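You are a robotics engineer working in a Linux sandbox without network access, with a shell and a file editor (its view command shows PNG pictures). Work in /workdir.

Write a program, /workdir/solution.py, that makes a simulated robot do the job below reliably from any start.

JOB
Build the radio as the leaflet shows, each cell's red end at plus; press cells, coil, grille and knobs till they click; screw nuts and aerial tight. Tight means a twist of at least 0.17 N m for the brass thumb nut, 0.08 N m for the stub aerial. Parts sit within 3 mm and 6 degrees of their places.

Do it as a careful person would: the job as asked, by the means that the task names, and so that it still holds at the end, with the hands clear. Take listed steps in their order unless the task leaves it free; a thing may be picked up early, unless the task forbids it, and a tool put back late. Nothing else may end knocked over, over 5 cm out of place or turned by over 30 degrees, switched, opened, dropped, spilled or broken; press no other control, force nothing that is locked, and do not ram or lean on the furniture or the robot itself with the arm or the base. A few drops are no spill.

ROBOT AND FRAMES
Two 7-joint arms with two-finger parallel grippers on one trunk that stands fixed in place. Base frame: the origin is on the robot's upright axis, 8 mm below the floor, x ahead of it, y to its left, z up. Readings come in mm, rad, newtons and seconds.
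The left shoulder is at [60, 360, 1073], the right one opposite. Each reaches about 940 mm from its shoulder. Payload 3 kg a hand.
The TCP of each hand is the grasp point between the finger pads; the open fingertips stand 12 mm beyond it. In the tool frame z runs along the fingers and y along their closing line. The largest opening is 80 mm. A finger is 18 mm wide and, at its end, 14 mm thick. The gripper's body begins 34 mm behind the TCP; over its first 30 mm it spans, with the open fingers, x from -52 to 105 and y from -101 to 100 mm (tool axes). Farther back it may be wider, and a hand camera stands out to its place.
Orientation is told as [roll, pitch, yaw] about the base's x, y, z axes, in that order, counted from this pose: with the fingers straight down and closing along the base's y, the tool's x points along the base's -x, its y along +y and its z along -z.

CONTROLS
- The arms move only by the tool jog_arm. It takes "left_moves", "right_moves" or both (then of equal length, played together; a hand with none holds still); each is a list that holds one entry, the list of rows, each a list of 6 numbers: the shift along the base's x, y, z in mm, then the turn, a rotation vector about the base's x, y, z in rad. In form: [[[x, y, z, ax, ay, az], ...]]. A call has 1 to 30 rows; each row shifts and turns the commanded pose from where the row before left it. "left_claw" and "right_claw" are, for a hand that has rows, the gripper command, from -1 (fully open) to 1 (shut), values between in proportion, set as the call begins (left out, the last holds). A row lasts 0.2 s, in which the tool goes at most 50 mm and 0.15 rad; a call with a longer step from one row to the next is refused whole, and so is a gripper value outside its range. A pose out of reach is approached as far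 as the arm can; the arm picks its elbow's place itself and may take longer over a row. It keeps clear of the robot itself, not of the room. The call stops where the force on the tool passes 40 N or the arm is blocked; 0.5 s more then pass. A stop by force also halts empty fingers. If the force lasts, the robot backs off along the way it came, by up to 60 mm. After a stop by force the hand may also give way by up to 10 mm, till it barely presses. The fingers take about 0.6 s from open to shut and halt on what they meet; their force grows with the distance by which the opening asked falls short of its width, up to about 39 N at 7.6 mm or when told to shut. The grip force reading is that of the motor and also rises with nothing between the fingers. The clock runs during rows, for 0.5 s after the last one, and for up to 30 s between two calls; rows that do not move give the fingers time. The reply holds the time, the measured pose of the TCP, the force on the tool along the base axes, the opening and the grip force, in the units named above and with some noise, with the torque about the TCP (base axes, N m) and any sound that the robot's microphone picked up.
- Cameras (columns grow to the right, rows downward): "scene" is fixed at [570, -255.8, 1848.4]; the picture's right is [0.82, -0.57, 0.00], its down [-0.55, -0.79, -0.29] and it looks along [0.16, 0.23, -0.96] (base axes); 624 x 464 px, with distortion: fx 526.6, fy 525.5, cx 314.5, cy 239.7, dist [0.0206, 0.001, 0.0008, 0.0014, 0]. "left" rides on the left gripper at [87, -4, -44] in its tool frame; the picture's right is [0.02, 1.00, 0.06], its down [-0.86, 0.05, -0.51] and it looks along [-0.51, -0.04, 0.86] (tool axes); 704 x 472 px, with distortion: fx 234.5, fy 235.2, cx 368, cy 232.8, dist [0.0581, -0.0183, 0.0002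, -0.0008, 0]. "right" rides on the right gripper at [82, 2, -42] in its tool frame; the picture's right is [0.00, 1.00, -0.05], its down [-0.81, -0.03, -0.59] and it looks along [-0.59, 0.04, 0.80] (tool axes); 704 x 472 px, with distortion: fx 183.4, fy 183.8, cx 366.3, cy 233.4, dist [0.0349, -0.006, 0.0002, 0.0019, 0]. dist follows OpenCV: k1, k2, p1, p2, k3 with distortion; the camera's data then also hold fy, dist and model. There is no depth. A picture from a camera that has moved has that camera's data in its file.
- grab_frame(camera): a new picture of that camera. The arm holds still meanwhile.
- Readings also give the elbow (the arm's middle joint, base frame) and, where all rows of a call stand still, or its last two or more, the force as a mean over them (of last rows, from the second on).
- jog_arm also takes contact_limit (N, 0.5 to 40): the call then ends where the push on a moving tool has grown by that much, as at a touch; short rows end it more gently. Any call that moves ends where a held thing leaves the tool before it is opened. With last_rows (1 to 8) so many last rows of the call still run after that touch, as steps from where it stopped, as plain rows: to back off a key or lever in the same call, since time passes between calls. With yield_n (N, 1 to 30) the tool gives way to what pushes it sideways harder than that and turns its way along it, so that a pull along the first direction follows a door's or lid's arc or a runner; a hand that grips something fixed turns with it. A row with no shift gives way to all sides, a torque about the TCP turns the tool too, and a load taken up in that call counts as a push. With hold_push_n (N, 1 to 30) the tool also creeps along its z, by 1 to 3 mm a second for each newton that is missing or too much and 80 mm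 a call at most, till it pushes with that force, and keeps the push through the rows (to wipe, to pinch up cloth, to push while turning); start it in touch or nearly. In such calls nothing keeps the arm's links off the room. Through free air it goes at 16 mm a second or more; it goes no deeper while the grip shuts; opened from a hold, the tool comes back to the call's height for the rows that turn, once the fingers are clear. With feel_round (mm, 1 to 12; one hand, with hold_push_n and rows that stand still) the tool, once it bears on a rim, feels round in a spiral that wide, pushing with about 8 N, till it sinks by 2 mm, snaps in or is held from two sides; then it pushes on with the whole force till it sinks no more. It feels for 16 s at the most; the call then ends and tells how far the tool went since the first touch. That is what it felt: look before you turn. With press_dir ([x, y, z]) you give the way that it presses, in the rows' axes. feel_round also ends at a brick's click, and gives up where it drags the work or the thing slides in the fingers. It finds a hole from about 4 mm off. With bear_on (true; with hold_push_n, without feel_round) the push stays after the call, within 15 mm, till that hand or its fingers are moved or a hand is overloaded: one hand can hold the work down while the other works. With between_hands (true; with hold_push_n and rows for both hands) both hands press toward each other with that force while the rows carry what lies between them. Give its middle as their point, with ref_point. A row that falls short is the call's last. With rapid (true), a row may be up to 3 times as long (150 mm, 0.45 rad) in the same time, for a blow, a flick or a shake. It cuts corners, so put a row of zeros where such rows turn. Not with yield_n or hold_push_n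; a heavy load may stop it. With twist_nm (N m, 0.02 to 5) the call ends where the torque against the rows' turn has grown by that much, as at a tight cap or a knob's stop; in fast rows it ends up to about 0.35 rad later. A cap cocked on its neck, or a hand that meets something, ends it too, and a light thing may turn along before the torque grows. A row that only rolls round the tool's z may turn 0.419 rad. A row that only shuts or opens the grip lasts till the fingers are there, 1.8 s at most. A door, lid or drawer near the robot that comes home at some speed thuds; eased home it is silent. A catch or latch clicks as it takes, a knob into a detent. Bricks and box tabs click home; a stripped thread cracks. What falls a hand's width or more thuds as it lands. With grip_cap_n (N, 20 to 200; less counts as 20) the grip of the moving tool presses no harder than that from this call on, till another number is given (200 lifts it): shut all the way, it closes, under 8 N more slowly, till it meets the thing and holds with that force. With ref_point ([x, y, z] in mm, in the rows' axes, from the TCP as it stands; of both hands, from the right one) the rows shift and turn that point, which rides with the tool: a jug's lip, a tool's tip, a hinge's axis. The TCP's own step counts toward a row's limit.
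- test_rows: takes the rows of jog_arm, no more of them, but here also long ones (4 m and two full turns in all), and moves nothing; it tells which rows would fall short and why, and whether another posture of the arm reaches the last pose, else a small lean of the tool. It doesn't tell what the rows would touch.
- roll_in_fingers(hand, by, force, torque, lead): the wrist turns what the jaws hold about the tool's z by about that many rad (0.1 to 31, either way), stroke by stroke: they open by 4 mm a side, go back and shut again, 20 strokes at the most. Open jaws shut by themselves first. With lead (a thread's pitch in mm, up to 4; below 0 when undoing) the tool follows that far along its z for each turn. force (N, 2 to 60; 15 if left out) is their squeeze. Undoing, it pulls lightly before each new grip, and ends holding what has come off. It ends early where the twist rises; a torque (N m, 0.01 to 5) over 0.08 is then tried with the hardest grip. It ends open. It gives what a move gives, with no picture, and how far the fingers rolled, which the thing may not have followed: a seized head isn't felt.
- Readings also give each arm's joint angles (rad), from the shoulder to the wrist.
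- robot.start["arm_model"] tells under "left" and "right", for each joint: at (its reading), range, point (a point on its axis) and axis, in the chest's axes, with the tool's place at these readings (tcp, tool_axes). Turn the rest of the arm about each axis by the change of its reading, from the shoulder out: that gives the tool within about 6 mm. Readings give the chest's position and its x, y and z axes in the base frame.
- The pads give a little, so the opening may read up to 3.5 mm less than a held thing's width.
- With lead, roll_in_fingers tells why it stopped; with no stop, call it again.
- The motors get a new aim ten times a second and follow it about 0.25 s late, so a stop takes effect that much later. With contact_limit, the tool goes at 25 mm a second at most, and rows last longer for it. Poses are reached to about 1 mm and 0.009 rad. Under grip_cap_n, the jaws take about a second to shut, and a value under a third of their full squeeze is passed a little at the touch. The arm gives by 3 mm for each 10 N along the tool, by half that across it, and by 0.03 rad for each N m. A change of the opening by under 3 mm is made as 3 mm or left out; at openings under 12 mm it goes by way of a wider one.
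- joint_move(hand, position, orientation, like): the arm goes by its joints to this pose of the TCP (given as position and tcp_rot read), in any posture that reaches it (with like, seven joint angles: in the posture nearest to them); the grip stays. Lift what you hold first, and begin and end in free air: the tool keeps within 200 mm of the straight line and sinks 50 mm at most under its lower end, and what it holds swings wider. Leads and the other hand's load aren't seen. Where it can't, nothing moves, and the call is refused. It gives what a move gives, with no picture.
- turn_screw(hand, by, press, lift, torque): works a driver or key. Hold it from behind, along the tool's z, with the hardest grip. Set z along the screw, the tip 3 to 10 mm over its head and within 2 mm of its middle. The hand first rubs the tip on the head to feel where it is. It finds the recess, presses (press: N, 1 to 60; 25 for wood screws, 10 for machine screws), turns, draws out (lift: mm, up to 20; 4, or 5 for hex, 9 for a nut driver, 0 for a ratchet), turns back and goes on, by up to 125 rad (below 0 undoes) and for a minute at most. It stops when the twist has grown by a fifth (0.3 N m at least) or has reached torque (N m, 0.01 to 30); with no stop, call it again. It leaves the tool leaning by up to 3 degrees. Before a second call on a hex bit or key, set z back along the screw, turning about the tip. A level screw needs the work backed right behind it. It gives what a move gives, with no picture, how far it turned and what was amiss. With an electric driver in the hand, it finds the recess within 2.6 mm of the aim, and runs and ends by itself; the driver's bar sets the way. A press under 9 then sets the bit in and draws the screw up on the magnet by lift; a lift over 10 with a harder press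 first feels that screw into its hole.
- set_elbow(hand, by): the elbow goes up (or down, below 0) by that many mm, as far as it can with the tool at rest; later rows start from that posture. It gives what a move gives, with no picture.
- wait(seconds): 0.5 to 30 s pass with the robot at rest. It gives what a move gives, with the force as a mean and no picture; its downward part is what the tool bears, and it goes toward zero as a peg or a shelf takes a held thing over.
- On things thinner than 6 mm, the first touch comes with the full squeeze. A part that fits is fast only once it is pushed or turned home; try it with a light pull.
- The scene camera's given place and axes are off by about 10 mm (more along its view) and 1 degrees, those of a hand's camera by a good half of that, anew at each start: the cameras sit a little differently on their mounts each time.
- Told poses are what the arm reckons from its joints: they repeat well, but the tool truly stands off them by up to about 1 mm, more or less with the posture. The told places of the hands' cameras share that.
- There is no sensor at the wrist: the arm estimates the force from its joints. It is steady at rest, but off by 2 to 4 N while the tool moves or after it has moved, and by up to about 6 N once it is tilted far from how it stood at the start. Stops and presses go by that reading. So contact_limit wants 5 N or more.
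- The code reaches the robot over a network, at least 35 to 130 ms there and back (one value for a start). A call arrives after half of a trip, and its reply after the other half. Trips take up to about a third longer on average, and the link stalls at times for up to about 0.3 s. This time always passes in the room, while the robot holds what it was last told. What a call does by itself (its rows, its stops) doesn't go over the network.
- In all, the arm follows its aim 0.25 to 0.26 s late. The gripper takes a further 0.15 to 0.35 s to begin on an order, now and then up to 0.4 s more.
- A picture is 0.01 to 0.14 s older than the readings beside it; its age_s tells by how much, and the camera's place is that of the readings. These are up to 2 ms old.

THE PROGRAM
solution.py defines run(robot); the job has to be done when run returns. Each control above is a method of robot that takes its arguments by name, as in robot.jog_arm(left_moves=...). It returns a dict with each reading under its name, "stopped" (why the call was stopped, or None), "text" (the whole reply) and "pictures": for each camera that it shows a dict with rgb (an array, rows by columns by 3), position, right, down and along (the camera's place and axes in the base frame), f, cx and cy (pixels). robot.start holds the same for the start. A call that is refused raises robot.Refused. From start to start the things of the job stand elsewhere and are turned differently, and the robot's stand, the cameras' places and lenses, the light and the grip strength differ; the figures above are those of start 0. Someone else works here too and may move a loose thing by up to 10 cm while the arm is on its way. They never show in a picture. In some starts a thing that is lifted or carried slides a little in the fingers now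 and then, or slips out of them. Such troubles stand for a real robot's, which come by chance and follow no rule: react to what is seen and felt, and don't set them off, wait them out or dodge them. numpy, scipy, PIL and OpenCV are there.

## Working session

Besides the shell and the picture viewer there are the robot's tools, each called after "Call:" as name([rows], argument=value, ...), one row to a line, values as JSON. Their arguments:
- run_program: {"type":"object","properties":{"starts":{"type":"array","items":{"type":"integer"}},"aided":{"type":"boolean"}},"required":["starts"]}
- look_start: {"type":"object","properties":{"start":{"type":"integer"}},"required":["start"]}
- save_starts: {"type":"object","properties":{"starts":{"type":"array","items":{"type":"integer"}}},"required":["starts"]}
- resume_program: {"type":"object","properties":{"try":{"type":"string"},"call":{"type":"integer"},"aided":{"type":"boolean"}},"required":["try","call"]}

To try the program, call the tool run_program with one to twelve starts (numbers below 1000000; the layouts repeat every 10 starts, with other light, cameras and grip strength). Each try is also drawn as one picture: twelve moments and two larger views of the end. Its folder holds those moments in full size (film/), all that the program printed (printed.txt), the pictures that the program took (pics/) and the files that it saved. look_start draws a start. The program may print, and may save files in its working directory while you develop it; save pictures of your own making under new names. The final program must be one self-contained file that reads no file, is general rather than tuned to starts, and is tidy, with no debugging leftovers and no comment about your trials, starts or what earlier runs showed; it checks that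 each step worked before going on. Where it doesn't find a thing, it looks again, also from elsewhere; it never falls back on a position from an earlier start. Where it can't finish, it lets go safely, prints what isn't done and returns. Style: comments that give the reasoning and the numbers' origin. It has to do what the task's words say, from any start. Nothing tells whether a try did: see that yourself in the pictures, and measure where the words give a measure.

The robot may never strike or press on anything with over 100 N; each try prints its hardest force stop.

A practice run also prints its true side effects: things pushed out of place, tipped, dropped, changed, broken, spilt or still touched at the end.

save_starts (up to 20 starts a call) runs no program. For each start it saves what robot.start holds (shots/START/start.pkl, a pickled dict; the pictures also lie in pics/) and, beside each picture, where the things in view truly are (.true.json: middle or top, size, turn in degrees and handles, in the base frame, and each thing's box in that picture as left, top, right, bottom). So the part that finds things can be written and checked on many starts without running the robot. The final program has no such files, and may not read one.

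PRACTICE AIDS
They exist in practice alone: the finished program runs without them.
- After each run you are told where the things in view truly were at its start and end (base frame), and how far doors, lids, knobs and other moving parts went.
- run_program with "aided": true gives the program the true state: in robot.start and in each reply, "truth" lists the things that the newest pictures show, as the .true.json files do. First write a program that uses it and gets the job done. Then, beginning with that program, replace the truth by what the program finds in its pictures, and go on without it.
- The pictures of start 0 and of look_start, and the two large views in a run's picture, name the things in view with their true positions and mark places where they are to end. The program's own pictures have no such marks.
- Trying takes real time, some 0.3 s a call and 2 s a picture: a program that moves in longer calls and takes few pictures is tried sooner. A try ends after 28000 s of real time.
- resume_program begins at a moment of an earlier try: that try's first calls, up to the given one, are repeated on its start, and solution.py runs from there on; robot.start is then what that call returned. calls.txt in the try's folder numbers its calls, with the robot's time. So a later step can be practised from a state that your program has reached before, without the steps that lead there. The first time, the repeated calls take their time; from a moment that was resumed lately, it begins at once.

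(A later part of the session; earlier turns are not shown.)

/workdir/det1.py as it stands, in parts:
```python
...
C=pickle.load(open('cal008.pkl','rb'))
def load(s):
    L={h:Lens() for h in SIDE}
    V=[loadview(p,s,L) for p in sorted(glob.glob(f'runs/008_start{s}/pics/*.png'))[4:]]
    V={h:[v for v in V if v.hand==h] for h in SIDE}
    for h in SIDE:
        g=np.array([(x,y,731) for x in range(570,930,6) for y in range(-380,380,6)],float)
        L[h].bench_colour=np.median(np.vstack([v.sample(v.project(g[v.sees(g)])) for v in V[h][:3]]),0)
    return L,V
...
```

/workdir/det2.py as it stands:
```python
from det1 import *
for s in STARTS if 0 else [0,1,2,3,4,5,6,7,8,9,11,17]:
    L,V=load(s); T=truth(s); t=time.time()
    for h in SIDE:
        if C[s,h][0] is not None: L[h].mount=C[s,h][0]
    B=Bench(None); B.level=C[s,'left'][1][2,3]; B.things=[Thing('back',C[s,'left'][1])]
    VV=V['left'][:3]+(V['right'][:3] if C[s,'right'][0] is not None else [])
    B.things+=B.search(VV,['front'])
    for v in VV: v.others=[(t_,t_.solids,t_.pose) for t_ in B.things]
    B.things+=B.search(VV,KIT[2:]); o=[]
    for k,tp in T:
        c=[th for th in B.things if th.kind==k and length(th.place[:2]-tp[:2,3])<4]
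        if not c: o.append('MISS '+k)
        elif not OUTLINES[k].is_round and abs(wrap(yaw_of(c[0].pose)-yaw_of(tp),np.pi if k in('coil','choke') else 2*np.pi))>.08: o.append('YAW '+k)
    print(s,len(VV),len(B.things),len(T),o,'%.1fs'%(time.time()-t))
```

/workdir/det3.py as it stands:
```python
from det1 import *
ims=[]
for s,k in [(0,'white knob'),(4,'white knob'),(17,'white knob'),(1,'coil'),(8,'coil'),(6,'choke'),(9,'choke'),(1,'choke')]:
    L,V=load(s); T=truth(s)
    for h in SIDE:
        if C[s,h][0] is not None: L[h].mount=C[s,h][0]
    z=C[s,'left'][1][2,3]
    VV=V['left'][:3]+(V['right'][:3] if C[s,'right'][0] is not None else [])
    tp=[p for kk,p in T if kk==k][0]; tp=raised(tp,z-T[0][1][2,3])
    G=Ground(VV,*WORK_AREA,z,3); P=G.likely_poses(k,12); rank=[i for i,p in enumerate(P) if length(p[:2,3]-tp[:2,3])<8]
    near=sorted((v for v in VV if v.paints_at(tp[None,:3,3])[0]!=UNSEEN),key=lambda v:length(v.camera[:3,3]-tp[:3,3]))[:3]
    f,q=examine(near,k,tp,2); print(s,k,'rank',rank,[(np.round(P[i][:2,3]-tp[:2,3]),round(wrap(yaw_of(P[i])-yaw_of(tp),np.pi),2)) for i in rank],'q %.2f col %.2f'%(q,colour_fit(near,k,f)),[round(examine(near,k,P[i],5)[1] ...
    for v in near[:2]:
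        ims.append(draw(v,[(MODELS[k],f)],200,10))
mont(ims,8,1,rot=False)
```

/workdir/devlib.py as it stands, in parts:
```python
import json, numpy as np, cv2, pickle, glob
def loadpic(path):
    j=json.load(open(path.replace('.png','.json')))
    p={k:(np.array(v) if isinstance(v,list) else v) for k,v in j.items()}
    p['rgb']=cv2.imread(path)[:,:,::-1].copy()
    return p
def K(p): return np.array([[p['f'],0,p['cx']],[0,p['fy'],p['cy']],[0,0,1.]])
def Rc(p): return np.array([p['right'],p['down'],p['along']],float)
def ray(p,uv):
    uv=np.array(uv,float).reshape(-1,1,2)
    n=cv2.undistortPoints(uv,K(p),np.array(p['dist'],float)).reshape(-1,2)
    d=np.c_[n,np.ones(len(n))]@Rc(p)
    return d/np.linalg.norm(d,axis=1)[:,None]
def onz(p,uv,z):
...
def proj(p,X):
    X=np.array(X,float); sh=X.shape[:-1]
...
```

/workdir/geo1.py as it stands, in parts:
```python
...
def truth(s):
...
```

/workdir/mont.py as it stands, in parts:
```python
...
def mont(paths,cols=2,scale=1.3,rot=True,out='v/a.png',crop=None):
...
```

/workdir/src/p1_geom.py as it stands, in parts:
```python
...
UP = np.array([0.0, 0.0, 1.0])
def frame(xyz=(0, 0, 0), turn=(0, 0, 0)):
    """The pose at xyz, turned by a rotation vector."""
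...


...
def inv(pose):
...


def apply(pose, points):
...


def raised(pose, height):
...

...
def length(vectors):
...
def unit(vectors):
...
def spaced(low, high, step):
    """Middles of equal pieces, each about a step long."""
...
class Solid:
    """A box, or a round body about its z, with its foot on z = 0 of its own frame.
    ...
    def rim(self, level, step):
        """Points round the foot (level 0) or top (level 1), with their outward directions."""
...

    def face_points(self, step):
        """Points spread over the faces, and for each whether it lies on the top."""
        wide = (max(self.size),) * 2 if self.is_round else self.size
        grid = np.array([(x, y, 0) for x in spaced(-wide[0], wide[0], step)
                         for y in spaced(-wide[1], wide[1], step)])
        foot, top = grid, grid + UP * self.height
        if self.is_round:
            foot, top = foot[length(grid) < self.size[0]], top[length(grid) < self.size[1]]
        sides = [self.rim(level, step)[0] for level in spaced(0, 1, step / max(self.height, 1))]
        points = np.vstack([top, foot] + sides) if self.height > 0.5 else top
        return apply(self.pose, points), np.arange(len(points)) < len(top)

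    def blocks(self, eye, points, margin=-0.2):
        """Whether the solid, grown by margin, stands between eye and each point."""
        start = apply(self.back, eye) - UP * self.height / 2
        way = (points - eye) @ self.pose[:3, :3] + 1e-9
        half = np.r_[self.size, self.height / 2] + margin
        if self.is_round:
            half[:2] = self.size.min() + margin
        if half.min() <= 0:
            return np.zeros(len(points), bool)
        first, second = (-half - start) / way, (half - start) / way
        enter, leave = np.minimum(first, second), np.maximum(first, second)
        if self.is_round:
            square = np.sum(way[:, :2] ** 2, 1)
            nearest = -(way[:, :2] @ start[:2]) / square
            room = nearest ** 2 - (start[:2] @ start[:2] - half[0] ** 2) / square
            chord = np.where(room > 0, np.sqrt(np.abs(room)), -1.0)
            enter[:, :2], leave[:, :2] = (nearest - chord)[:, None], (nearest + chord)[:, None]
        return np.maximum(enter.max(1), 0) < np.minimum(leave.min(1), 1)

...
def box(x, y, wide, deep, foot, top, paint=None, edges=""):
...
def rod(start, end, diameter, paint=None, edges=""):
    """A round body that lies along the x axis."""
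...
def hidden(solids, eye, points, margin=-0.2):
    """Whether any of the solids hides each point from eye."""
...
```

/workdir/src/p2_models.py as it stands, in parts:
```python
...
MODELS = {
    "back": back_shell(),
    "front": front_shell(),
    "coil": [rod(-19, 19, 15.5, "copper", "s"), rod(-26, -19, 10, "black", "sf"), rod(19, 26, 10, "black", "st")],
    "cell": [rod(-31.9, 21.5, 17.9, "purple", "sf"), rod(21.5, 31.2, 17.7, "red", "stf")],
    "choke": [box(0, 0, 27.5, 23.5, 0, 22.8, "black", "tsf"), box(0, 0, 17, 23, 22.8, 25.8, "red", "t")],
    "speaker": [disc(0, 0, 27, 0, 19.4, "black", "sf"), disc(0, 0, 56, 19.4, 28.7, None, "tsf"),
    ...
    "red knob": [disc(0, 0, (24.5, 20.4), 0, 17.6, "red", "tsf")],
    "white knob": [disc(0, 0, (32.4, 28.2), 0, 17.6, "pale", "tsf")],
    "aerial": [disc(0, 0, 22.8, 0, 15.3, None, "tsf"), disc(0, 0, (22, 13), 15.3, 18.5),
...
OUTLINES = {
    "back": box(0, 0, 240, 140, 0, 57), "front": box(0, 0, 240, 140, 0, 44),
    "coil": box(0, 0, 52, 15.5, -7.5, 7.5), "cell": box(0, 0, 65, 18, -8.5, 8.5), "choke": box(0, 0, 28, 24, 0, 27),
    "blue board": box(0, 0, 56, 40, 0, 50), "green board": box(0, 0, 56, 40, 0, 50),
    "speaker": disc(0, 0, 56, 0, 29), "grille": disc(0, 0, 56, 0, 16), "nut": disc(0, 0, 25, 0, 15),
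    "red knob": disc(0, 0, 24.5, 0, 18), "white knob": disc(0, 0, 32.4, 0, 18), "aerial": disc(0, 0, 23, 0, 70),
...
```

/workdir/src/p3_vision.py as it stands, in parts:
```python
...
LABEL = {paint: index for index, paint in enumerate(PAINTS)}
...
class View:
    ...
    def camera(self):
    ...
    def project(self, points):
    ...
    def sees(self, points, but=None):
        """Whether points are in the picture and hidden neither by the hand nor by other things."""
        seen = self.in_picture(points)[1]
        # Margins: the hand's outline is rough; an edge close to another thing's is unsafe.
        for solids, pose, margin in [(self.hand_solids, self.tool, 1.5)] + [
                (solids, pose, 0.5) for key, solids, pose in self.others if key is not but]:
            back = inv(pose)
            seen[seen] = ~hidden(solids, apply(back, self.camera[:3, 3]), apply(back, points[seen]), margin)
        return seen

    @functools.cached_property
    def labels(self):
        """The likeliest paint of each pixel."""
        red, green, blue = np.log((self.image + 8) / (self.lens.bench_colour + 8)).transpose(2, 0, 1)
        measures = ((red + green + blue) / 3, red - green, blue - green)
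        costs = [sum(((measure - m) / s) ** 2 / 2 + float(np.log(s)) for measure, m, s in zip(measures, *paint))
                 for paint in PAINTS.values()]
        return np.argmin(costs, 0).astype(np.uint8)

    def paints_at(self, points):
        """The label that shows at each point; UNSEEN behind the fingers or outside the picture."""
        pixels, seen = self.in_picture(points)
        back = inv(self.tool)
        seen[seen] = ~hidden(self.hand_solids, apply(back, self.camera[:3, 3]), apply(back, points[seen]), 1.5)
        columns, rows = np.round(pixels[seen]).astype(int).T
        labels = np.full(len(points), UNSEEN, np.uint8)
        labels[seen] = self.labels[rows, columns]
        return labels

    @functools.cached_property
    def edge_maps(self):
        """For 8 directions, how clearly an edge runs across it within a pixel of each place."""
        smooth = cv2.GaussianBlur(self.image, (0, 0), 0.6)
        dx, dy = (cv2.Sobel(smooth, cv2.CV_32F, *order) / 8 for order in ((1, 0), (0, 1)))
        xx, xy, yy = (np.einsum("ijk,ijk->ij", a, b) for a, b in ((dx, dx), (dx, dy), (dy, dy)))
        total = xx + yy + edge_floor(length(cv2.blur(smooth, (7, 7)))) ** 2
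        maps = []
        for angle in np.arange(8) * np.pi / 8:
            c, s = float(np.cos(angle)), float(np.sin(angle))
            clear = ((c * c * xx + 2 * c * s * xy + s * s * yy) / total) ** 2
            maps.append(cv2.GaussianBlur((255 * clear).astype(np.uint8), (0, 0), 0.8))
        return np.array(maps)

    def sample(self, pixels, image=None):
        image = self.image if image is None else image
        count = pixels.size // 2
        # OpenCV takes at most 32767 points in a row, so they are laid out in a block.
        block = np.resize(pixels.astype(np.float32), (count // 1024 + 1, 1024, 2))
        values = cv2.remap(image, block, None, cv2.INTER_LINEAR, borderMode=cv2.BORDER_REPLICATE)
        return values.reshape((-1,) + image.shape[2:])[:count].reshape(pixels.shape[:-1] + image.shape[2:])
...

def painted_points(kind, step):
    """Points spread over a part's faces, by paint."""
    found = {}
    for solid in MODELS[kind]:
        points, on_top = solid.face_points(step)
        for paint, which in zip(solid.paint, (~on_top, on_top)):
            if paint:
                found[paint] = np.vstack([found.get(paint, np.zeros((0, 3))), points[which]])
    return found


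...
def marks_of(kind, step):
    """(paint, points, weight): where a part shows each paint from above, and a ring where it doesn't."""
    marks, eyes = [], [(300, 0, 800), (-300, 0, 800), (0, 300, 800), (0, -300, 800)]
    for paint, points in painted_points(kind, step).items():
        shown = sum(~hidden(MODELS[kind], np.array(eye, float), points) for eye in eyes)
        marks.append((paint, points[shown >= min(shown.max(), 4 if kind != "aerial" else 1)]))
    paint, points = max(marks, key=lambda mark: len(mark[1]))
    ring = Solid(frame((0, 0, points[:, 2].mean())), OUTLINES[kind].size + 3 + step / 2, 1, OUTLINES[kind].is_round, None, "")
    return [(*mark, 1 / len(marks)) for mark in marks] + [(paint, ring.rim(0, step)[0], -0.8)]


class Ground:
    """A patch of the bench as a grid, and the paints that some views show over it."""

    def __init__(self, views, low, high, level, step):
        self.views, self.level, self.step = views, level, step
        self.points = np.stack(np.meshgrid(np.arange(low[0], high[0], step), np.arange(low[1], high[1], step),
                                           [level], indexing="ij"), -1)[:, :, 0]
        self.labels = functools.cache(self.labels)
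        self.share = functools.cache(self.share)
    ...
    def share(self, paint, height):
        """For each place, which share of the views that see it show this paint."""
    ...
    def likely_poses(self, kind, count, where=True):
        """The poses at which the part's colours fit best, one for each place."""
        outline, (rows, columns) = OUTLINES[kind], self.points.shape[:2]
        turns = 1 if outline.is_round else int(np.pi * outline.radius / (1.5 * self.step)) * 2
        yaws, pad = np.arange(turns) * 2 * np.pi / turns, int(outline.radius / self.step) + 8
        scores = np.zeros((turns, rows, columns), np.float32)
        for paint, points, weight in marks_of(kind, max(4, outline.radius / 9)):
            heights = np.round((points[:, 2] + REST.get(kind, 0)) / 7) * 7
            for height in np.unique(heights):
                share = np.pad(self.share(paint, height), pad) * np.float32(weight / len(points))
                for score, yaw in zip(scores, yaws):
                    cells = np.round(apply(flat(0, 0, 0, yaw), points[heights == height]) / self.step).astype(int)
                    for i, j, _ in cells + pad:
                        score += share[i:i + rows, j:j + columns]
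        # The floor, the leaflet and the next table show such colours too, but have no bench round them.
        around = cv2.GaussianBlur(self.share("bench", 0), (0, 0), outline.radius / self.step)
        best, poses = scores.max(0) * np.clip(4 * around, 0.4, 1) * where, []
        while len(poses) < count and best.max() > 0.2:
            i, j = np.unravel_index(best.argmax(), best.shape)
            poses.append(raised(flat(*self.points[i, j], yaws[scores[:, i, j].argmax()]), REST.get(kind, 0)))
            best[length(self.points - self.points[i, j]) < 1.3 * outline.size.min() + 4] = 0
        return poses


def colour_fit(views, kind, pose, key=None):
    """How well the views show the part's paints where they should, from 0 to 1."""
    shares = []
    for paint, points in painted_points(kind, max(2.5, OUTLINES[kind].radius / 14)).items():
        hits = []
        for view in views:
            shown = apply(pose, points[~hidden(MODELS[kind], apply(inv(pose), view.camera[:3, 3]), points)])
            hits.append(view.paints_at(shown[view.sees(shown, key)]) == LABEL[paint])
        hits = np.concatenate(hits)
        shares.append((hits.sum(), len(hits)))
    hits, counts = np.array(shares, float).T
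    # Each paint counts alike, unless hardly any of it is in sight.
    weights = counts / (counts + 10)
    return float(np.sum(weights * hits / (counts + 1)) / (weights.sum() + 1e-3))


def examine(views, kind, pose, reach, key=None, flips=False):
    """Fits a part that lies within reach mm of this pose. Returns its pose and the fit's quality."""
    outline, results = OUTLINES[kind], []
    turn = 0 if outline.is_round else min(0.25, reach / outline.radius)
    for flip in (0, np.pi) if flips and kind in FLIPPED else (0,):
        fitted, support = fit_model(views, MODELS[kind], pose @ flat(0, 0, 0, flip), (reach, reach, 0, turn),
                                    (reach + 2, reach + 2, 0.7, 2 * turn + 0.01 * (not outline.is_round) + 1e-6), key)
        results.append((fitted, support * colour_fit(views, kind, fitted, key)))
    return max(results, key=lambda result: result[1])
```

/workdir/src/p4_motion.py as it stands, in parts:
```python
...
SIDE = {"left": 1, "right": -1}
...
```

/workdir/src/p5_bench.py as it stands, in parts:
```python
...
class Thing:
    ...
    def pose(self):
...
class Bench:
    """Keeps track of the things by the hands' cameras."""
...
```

View /workdir/v/a.png

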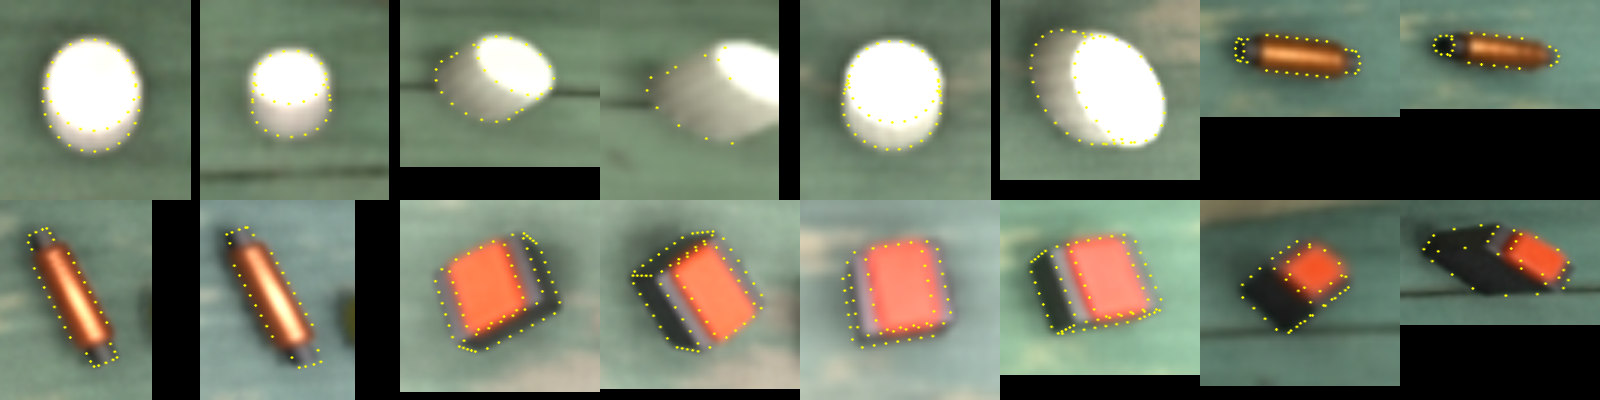

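```bash
cd /workdir && python3 - <<'EOF'
s=open('src/p2_models.py').read()
s=s.replace('rod(-26, -19, 10, "black", "sf"), rod(19, 26, 10, "black", "st")','rod(-26, -19, 10, None, "sf"), rod(19, 26, 10, None, "st")')
s=s.replace('0, 22.8, "black", "tsf"), box(0, 0, 17, 23, 22.8, 25.8, "red", "t")','0, 22.8, ("black", None), "tsf"), box(0, 0, 17, 23, 22.8, 25.8, (None, "red"), "t")')
s=s.replace('0, 17.6, "pale", "tsf")','0, 17.6, (None, "pale"), "tsf")')
open('src/p2_models.py','w').write(s)
s=open('src/p3_vision.py').read()
s=s.replace('''        marks.append((paint, points[shown >= min(shown.max(), 4 if kind != "aerial" else 1)]))
''','''        # The aerial shows nothing but its side, and that from one way at a time.
        points = points[shown >= (1 if kind == "aerial" else 3)]
        marks += [(paint, points)] if len(points) > 4 else []
''')
open('src/p3_vision.py','w').write(s)
EOF
python3 det2.py; python3 det3.py
```

```text
0 6 15 15 ['MISS white knob'] 3.4s
1 3 15 15 [] 2.4s
2 6 15 15 [] 3.2s
3 6 15 15 [] 3.2s
4 3 14 15 ['MISS front', 'MISS white knob'] 2.6s
5 6 15 15 [] 3.1s
6 6 15 15 [] 3.2s
7 3 13 15 ['MISS coil', 'MISS white knob'] 2.3s
8 6 15 15 [] 3.2s
9 6 15 15 [] 3.1s
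11 3 15 15 [] 2.4s
17 3 15 15 ['MISS white knob'] 2.4s
0 white knob rank [11] [(array([-2.,  2.]), 0.89)] q 0.84 col 0.97 [0.86]
4 white knob rank [] [] q 0.75 col 0.96 []
17 white knob rank [] [] q 0.88 col 0.99 []
1 coil rank [0] [(array([-3.,  0.]), 0.04)] q 0.53 col 0.61 [0.53]
8 coil rank [0] [(array([1., 1.]), 0.22)] q 0.53 col 0.73 [0.54]
6 choke rank [1] [(array([1., 2.]), 0.02)] q 0.37 col 0.46 [0.36]
9 choke rank [0] [(array([0., 2.]), -0.3)] q 0.43 col 0.52 [0.43]
1 choke rank [] [] q 0.55 col 0.71 []
```

```bash
cd /workdir && cat > t.py <<'EOF'
from det1 import *
for s,k in [(0,'white knob'),(17,'white knob'),(4,'front'),(1,'choke')]:
    L,V=load(s); T=truth(s)
    for h in SIDE:
        if C[s,h][0] is not None: L[h].mount=C[s,h][0]
    z=C[s,'left'][1][2,3]
    VV=V['left'][:3]+(V['right'][:3] if C[s,'right'][0] is not None else [])
    tp=[p for kk,p in T if kk==k][0]; tp=raised(tp,z-T[0][1][2,3])
    G=Ground(VV,*WORK_AREA,z,8 if k=='front' else 3); P=G.likely_poses(k,8); print(s,k,tp[:2,3],[tuple(p[:2,3].astype(int).tolist()) for p in P])
    for paint,pts,w in marks_of(k,max(4,OUTLINES[k].radius/9)):
        print('  ',paint,len(pts),w,[ '%.2f/%.2f'%((l==LABEL[paint]).mean(),(l!=255).mean()) for l in [v.paints_at(apply(tp,pts)) for v in VV]])
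EOF
python3 t.py
```

```text
0 white knob [ 766. -273.] [(1028, -172), (965, 200), (857, -283), (995, -124), (992, -91), (827, -340), (974, 146), (878, -241)]
   pale 32 1.0 ['1.00/1.00', '0.00/0.00', '0.97/1.00', '1.00/1.00', '1.00/1.00', '1.00/1.00']
   pale 33 -0.8 ['0.21/1.00', '0.00/0.00', '0.27/1.00', '0.30/1.00', '0.00/1.00', '0.27/1.00']
17 white knob [670.  44.] [(1019, -136), (1028, -112), (1007, -205), (1001, -232), (1028, -85), (1028, -160), (998, -259), (833, -235)]
   pale 32 1.0 ['1.00/1.00', '1.00/1.00', '1.00/1.00']
   pale 33 -0.8 ['0.27/1.00', '0.27/1.00', '0.18/1.00']
4 front [ 853. -377.] [(736, 392), (920, 392), (640, 392), (856, -400), (904, -312), (544, 384), (824, 352), (1016, 392)]
   pale 128 1.0 ['0.49/0.60', '0.02/0.02', '0.87/1.00']
   pale 54 -0.8 ['0.17/0.67', '0.02/0.24', '0.41/1.00']
1 choke [ 742. -220.] [(737, -211), (644, 233), (563, 134), (728, -193)]
   black 78 0.5 ['0.29/1.00', '0.49/1.00', '0.29/1.00']
   red 24 0.5 ['0.83/1.00', '0.83/1.00', '0.88/1.00']
   black 34 -0.8 ['0.21/1.00', '0.32/1.00', '0.00/1.00']
```

```bash
cd /workdir && cat > t.py <<'EOF'
from det1 import *
s=0
L,V=load(s); T=truth(s)
for h in SIDE:
    if C[s,h][0] is not None: L[h].mount=C[s,h][0]
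z=C[s,'left'][1][2,3]
VV=V['left'][:3]+V['right'][:3]
G=Ground(VV,*WORK_AREA,z,3)
mont([np.dstack([(G.share(p,h)*255).astype(np.uint8)]*3) for p,h in(('pale',21),('bench',0),('bench',14),('black',14))],2,2.2)
EOF
python3 t.py
```

```text
(no output)
```

View /workdir/v/a.png

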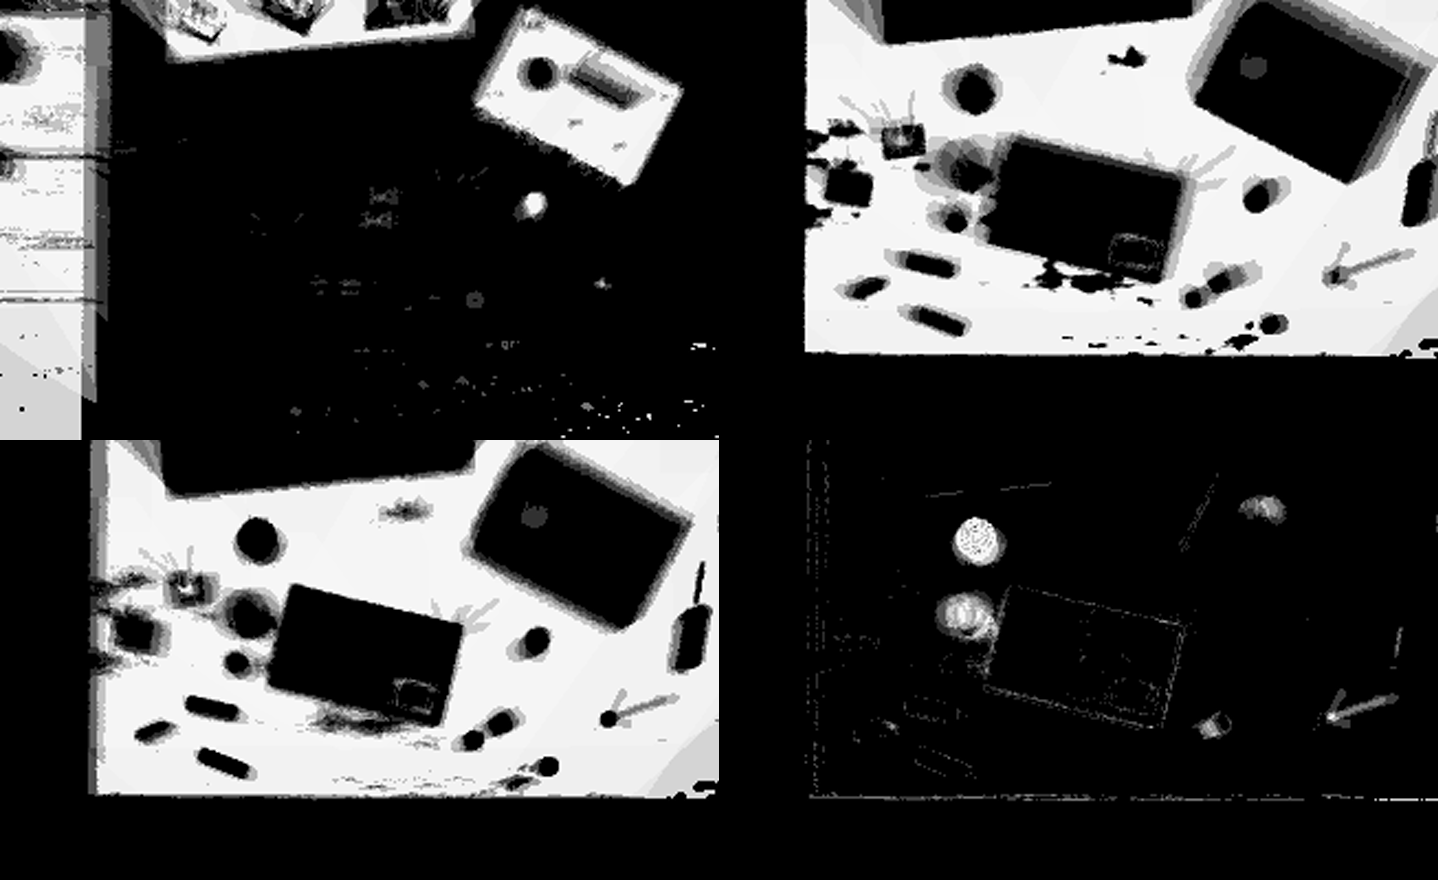

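```bash
cd /workdir && python3 - <<'EOF'
s=open('src/p3_vision.py').read()
s=s.replace('''    ring = Solid(frame((0, 0, points[:, 2].mean())), OUTLINES[kind].size + 3 + step / 2, 1, OUTLINES[kind].is_round, None, "")
    return [(*mark, 1 / len(marks)) for mark in marks] + [(paint, ring.rim(0, step)[0], -0.8)]
''','''    rim, outward = OUTLINES[kind].rim(0, step)
    ring = rim + outward * (2 + step / 2) + UP * points[:, 2].mean()
    return [(*mark, 1 / len(marks)) for mark in marks] + [(paint, ring, -1.2)]
''').replace("REST.get(kind, 0)) / 7) * 7","REST.get(kind, 0)) / 4.5) * 4.5")
s=s.replace('''        points = points[shown >= (1 if kind == "aerial" else 3)]
''','''        points = points[shown >= (1 if kind == "aerial" else 4)]
''')
open('src/p3_vision.py','w').write(s)
EOF
python3 det2.py; python3 det3.py; python3 -c "
from eng import *
for k in MODELS: print(k,[(p,len(q)) for p,q,w in marks_of(k,max(4,OUTLINES[k].radius/9))])"
```

```text
0 6 15 15 [] 3.5s
1 3 15 15 [] 2.6s
2 6 15 15 [] 3.5s
3 6 15 15 [] 3.5s
4 3 15 15 [] 2.5s
5 6 15 15 [] 3.5s
6 6 15 15 [] 3.4s
7 3 14 15 ['MISS coil'] 2.5s
8 6 15 15 [] 3.6s
9 6 15 15 [] 3.4s
11 3 15 15 ['YAW choke'] 2.5s
17 3 14 15 ['MISS front'] 2.5s
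0 white knob rank [0] [(array([-5.,  2.]), 0.89)] q 0.84 col 0.97 [0.86]
4 white knob rank [0] [(array([1., 4.]), -1.33)] q 0.75 col 0.96 [0.73]
17 white knob rank [0] [(array([-2.,  0.]), -1.55)] q 0.88 col 0.99 [0.88]
1 coil rank [0] [(array([-3.,  0.]), 0.04)] q 0.53 col 0.61 [0.53]
8 coil rank [0] [(array([1., 1.]), 0.22)] q 0.53 col 0.73 [0.53]
6 choke rank [3] [(array([1., 2.]), -0.19)] q 0.37 col 0.46 [0.37]
9 choke rank [0] [(array([0., 2.]), -0.3)] q 0.43 col 0.52 [0.43]
1 choke rank [0] [(array([-5.,  6.]), 0.66)] q 0.55 col 0.71 [0.53]
back [('brown', 145), ('green', 6), ('brown', 48)]
front [('pale', 122), ('pale', 48)]
coil [('copper', 60), ('copper', 32)]
cell [('purple', 78), ('red', 12), ('purple', 40)]
choke [('red', 24), ('red', 26)]
speaker [('black', 137), ('black', 44)]
blue board [('blue', 45), ('blue', 40)]
green board [('green', 45), ('green', 40)]
nut [('brass', 32), ('brass', 20)]
grille [('black', 156), ('black', 44)]
red knob [('red', 16), ('red', 19)]
white knob [('pale', 32), ('pale', 25)]
aerial [('black', 129), ('black', 18)]
```

```bash
cd /workdir && python3 - <<'EOF'
s=open('src/p1_geom.py').read()
a=s.index('    def face_points'); b=s.index('    def blocks')
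s=s[:a]+'''    def face_points(self, step):
        """Points spread over the faces, their outward directions, and whether they lie on the top."""
        wide = (max(self.size),) * 2 if self.is_round else self.size
        grid = np.array([(x, y, 0) for x in spaced(-wide[0], wide[0], step)
                         for y in spaced(-wide[1], wide[1], step)])
        foot, top = (grid[length(grid) < radius] if self.is_round else grid for radius in self.size)
        faces = [(top + UP * self.height, 0 * top + UP)]
        if self.height > 0.5:
            faces += [(foot, 0 * foot - UP)] + [self.rim(level, step) for level in spaced(0, 1, step / self.height)]
        points, outward = (np.vstack(column) for column in zip(*faces))
        return apply(self.pose, points), outward @ self.pose[:3, :3].T, np.arange(len(points)) < len(top)

'''+s[b:]
open('src/p1_geom.py','w').write(s)
s=open('src/p3_vision.py').read()
a=s.index('def painted_points'); b=s.index('class Ground')
s=s[:a]+'''@functools.cache
def painted_points(kind):
    """For each paint of a part, points spread over it and their outward directions."""
    found, step = {}, np.clip(OUTLINES[kind].radius / 10, 3.5, 10)
    for solid in MODELS[kind]:
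        points, outward, on_top = solid.face_points(step)
        for paint, which in zip(solid.paint, (~on_top, on_top)):
            if paint:
                found.setdefault(paint, []).append(np.c_[points, outward][which])
    return {paint: np.hsplit(np.vstack(rows), 2) for paint, rows in found.items()}


def paints_facing(kind, eye):
    """For each paint, the points on it that show from eye, and not at a grazing angle."""
    for paint, (points, outward) in painted_points(kind).items():
        points = points[np.sum(unit(eye - points) * outward, 1) > 0.35]
        yield paint, points[~hidden(MODELS[kind], eye, points)]


@functools.cache
def marks_of(kind):
    """(paint, points, weight): where a part shows each paint from above, and a ring where it doesn't."""
    # From straight above, the aerial shows next to nothing.
    eye = np.array([2000.0 if kind == "aerial" else 0, 0, 2000])
    marks = [(paint, points) for paint, points in paints_facing(kind, eye) if len(points)]
    paint, points = max(marks, key=lambda mark: len(mark[1]))
    rim, outward = OUTLINES[kind].rim(0, OUTLINES[kind].radius / 6)
    ring = rim + 5 * outward + UP * points[:, 2].mean()
    return [(*mark, 1 / len(marks)) for mark in marks] + [(paint, ring, -1.2)]


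'''+s[b:]
s=s.replace("marks_of(kind, max(4, outline.radius / 9))","marks_of(kind)")
a=s.index('def colour_fit'); b=s.index('def examine')
s=s[:a]+'''def colour_fit(views, kind, pose, key=None):
    """How well the views show the part's paints where they should, from 0 to 1."""
    hits = {paint: [] for paint in painted_points(kind)}
    for view in views:
        for paint, points in paints_facing(kind, apply(inv(pose), view.camera[:3, 3])):
            points = apply(pose, points)
            hits[paint].extend(view.paints_at(points[view.sees(points, key)]) == LABEL[paint])
    # Each paint counts alike, unless hardly any of it is in sight.
    weights = [len(row) / (len(row) + 10) for row in hits.values()]
    return float(np.dot(weights, [sum(row) / (len(row) + 1) for row in hits.values()]) / (sum(weights) + 1e-3))


'''+s[b:]
open('src/p3_vision.py','w').write(s)
EOF
python3 det2.py; python3 det3.py
```

```text
0 6 15 15 [] 3.6s
1 3 15 15 [] 2.6s
2 6 15 15 [] 3.6s
3 6 15 15 [] 3.5s
4 3 15 15 [] 2.6s
5 6 15 15 [] 3.3s
6 6 15 15 [] 3.5s
7 3 15 15 ['MISS coil'] 2.4s
8 6 15 15 [] 3.5s
9 6 15 15 [] 3.4s
11 3 15 15 [] 2.5s
17 3 14 15 ['MISS front'] 2.5s
0 white knob rank [0] [(array([-2.,  2.]), 0.89)] q 0.86 col 0.99 [0.86]
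4 white knob rank [0] [(array([1., 1.]), -1.33)] q 0.76 col 0.98 [0.71]
17 white knob rank [0] [(array([-2.,  0.]), -1.55)] q 0.89 col 0.99 [0.89]
1 coil rank [0] [(array([-3.,  0.]), 0.04)] q 0.80 col 0.92 [0.8]
8 coil rank [0] [(array([1., 1.]), 0.05)] q 0.63 col 0.87 [0.64]
6 choke rank [3] [(array([1., 2.]), -0.19)] q 0.46 col 0.57 [0.46]
9 choke rank [0] [(array([0., 2.]), -0.3)] q 0.55 col 0.67 [0.56]
1 choke rank [0] [(array([-5.,  6.]), -0.59)] q 0.63 col 0.82 [0.63]
```

```bash
cd /workdir
cat > t.py <<'EOF'
from det1 import *
for s in (0,3,5,9,1,6):
    L,V=load(s); T=truth(s); z=C[s,'left'][1][2,3]; L['left'].mount=C[s,'left'][0]
    v=V['left'][2]; v.others=[(i,[box(0,0,*(OUTLINES[k].size*2+14),-10,OUTLINES[k].height+5)],p) for i,(k,p) in enumerate(T)]
    g=np.array([(x,y,z) for x in range(580,940,2) for y in range(-380,370,2)],float); g=g[v.sees(g)]
    lab=v.paints_at(g); l=np.log((v.sample(v.project(g))+8)/(L['left'].bench_colour+8)); f=np.c_[l.mean(1),l[:,0]-l[:,1],l[:,2]-l[:,1]]
    print(s,{list(PAINTS)[i]:(round((lab==i).mean(),3),np.round(np.median(f[lab==i],0),2).tolist()) for i in np.unique(lab) if i!=255 and (lab==i).sum()>20})
EOF
python3 t.py | sed 's/np.float64//g'
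```

```text
0 {'bench': ((0.902), [0.019999999552965164, -0.029999999329447746, 0.0]), 'black': ((0.002), [-0.8199999928474426, 0.12999999523162842, -0.07999999821186066]), 'steel': ((0.032), [0.10999999940395355, 0.20000000298023224, -0.019999999552965164]), 'pale': ((0.039), [0.47999998927116394, 0.3100000023841858, -0.10000000149011612]), 'brown': ((0.004), [-1.309999942779541, 0.3199999928474426, -0.11999999731779099]), 'brass': ((0.012), [-0.7900000214576721, 0.3199999928474426, -0.17000000178813934]), 'copper': ((0.009), [-1.3200000524520874, 0.4099999964237213, -0.25])}
3 {'bench': ((0.993), [0.03999999910593033, -0.029999999329447746, -0.009999999776482582]), 'steel': ((0.007), [0.1599999964237213, 0.1599999964237213, -0.0])}
5 {'bench': ((0.857), [0.07999999821186066, -0.029999999329447746, 0.0]), 'black': ((0.002), [-0.6499999761581421, 0.14000000059604645, -0.09000000357627869]), 'steel': ((0.008), [0.15000000596046448, 0.18000000715255737, -0.03999999910593033]), 'pale': ((0.101), [0.4399999976158142, 0.20999999344348907, -0.10999999940395355]), 'brass': ((0.03), [-0.9300000071525574, 0.3100000023841858, -0.20999999344348907]), 'copper': ((0.002), [-1.2100000381469727, 0.3700000047683716, -0.20999999344348907])}
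9 {'bench': ((0.999), [0.05999999865889549, -0.019999999552965164, 0.0]), 'pale': ((0.001), [0.30000001192092896, 0.17000000178813934, -0.03999999910593033])}
1 {'bench': ((0.974), [0.05000000074505806, -0.03999999910593033, 0.009999999776482582]), 'pale': ((0.016), [0.20000000298023224, 0.17000000178813934, -0.10999999940395355]), 'brass': ((0.01), [0.14000000059604645, 0.18000000715255737, -0.11999999731779099])}
6 {'bench': ((0.858), [0.029999999329447746, -0.019999999552965164, -0.009999999776482582]), 'black': ((0.002), [-0.9300000071525574, 0.1599999964237213, -0.05000000074505806]), 'steel': ((0.048), [0.23000000417232513, 0.15000000596046448, 0.019999999552965164]), 'pale': ((0.083), [0.6000000238418579, 0.17000000178813934, 0.09000000357627869]), 'brown': ((0.002), [-0.5099999904632568, 0.23999999463558197, -0.05999999865889549]), 'brass': ((0.006), [0.20999999344348907, 0.23999999463558197, -0.12999999523162842])}
```

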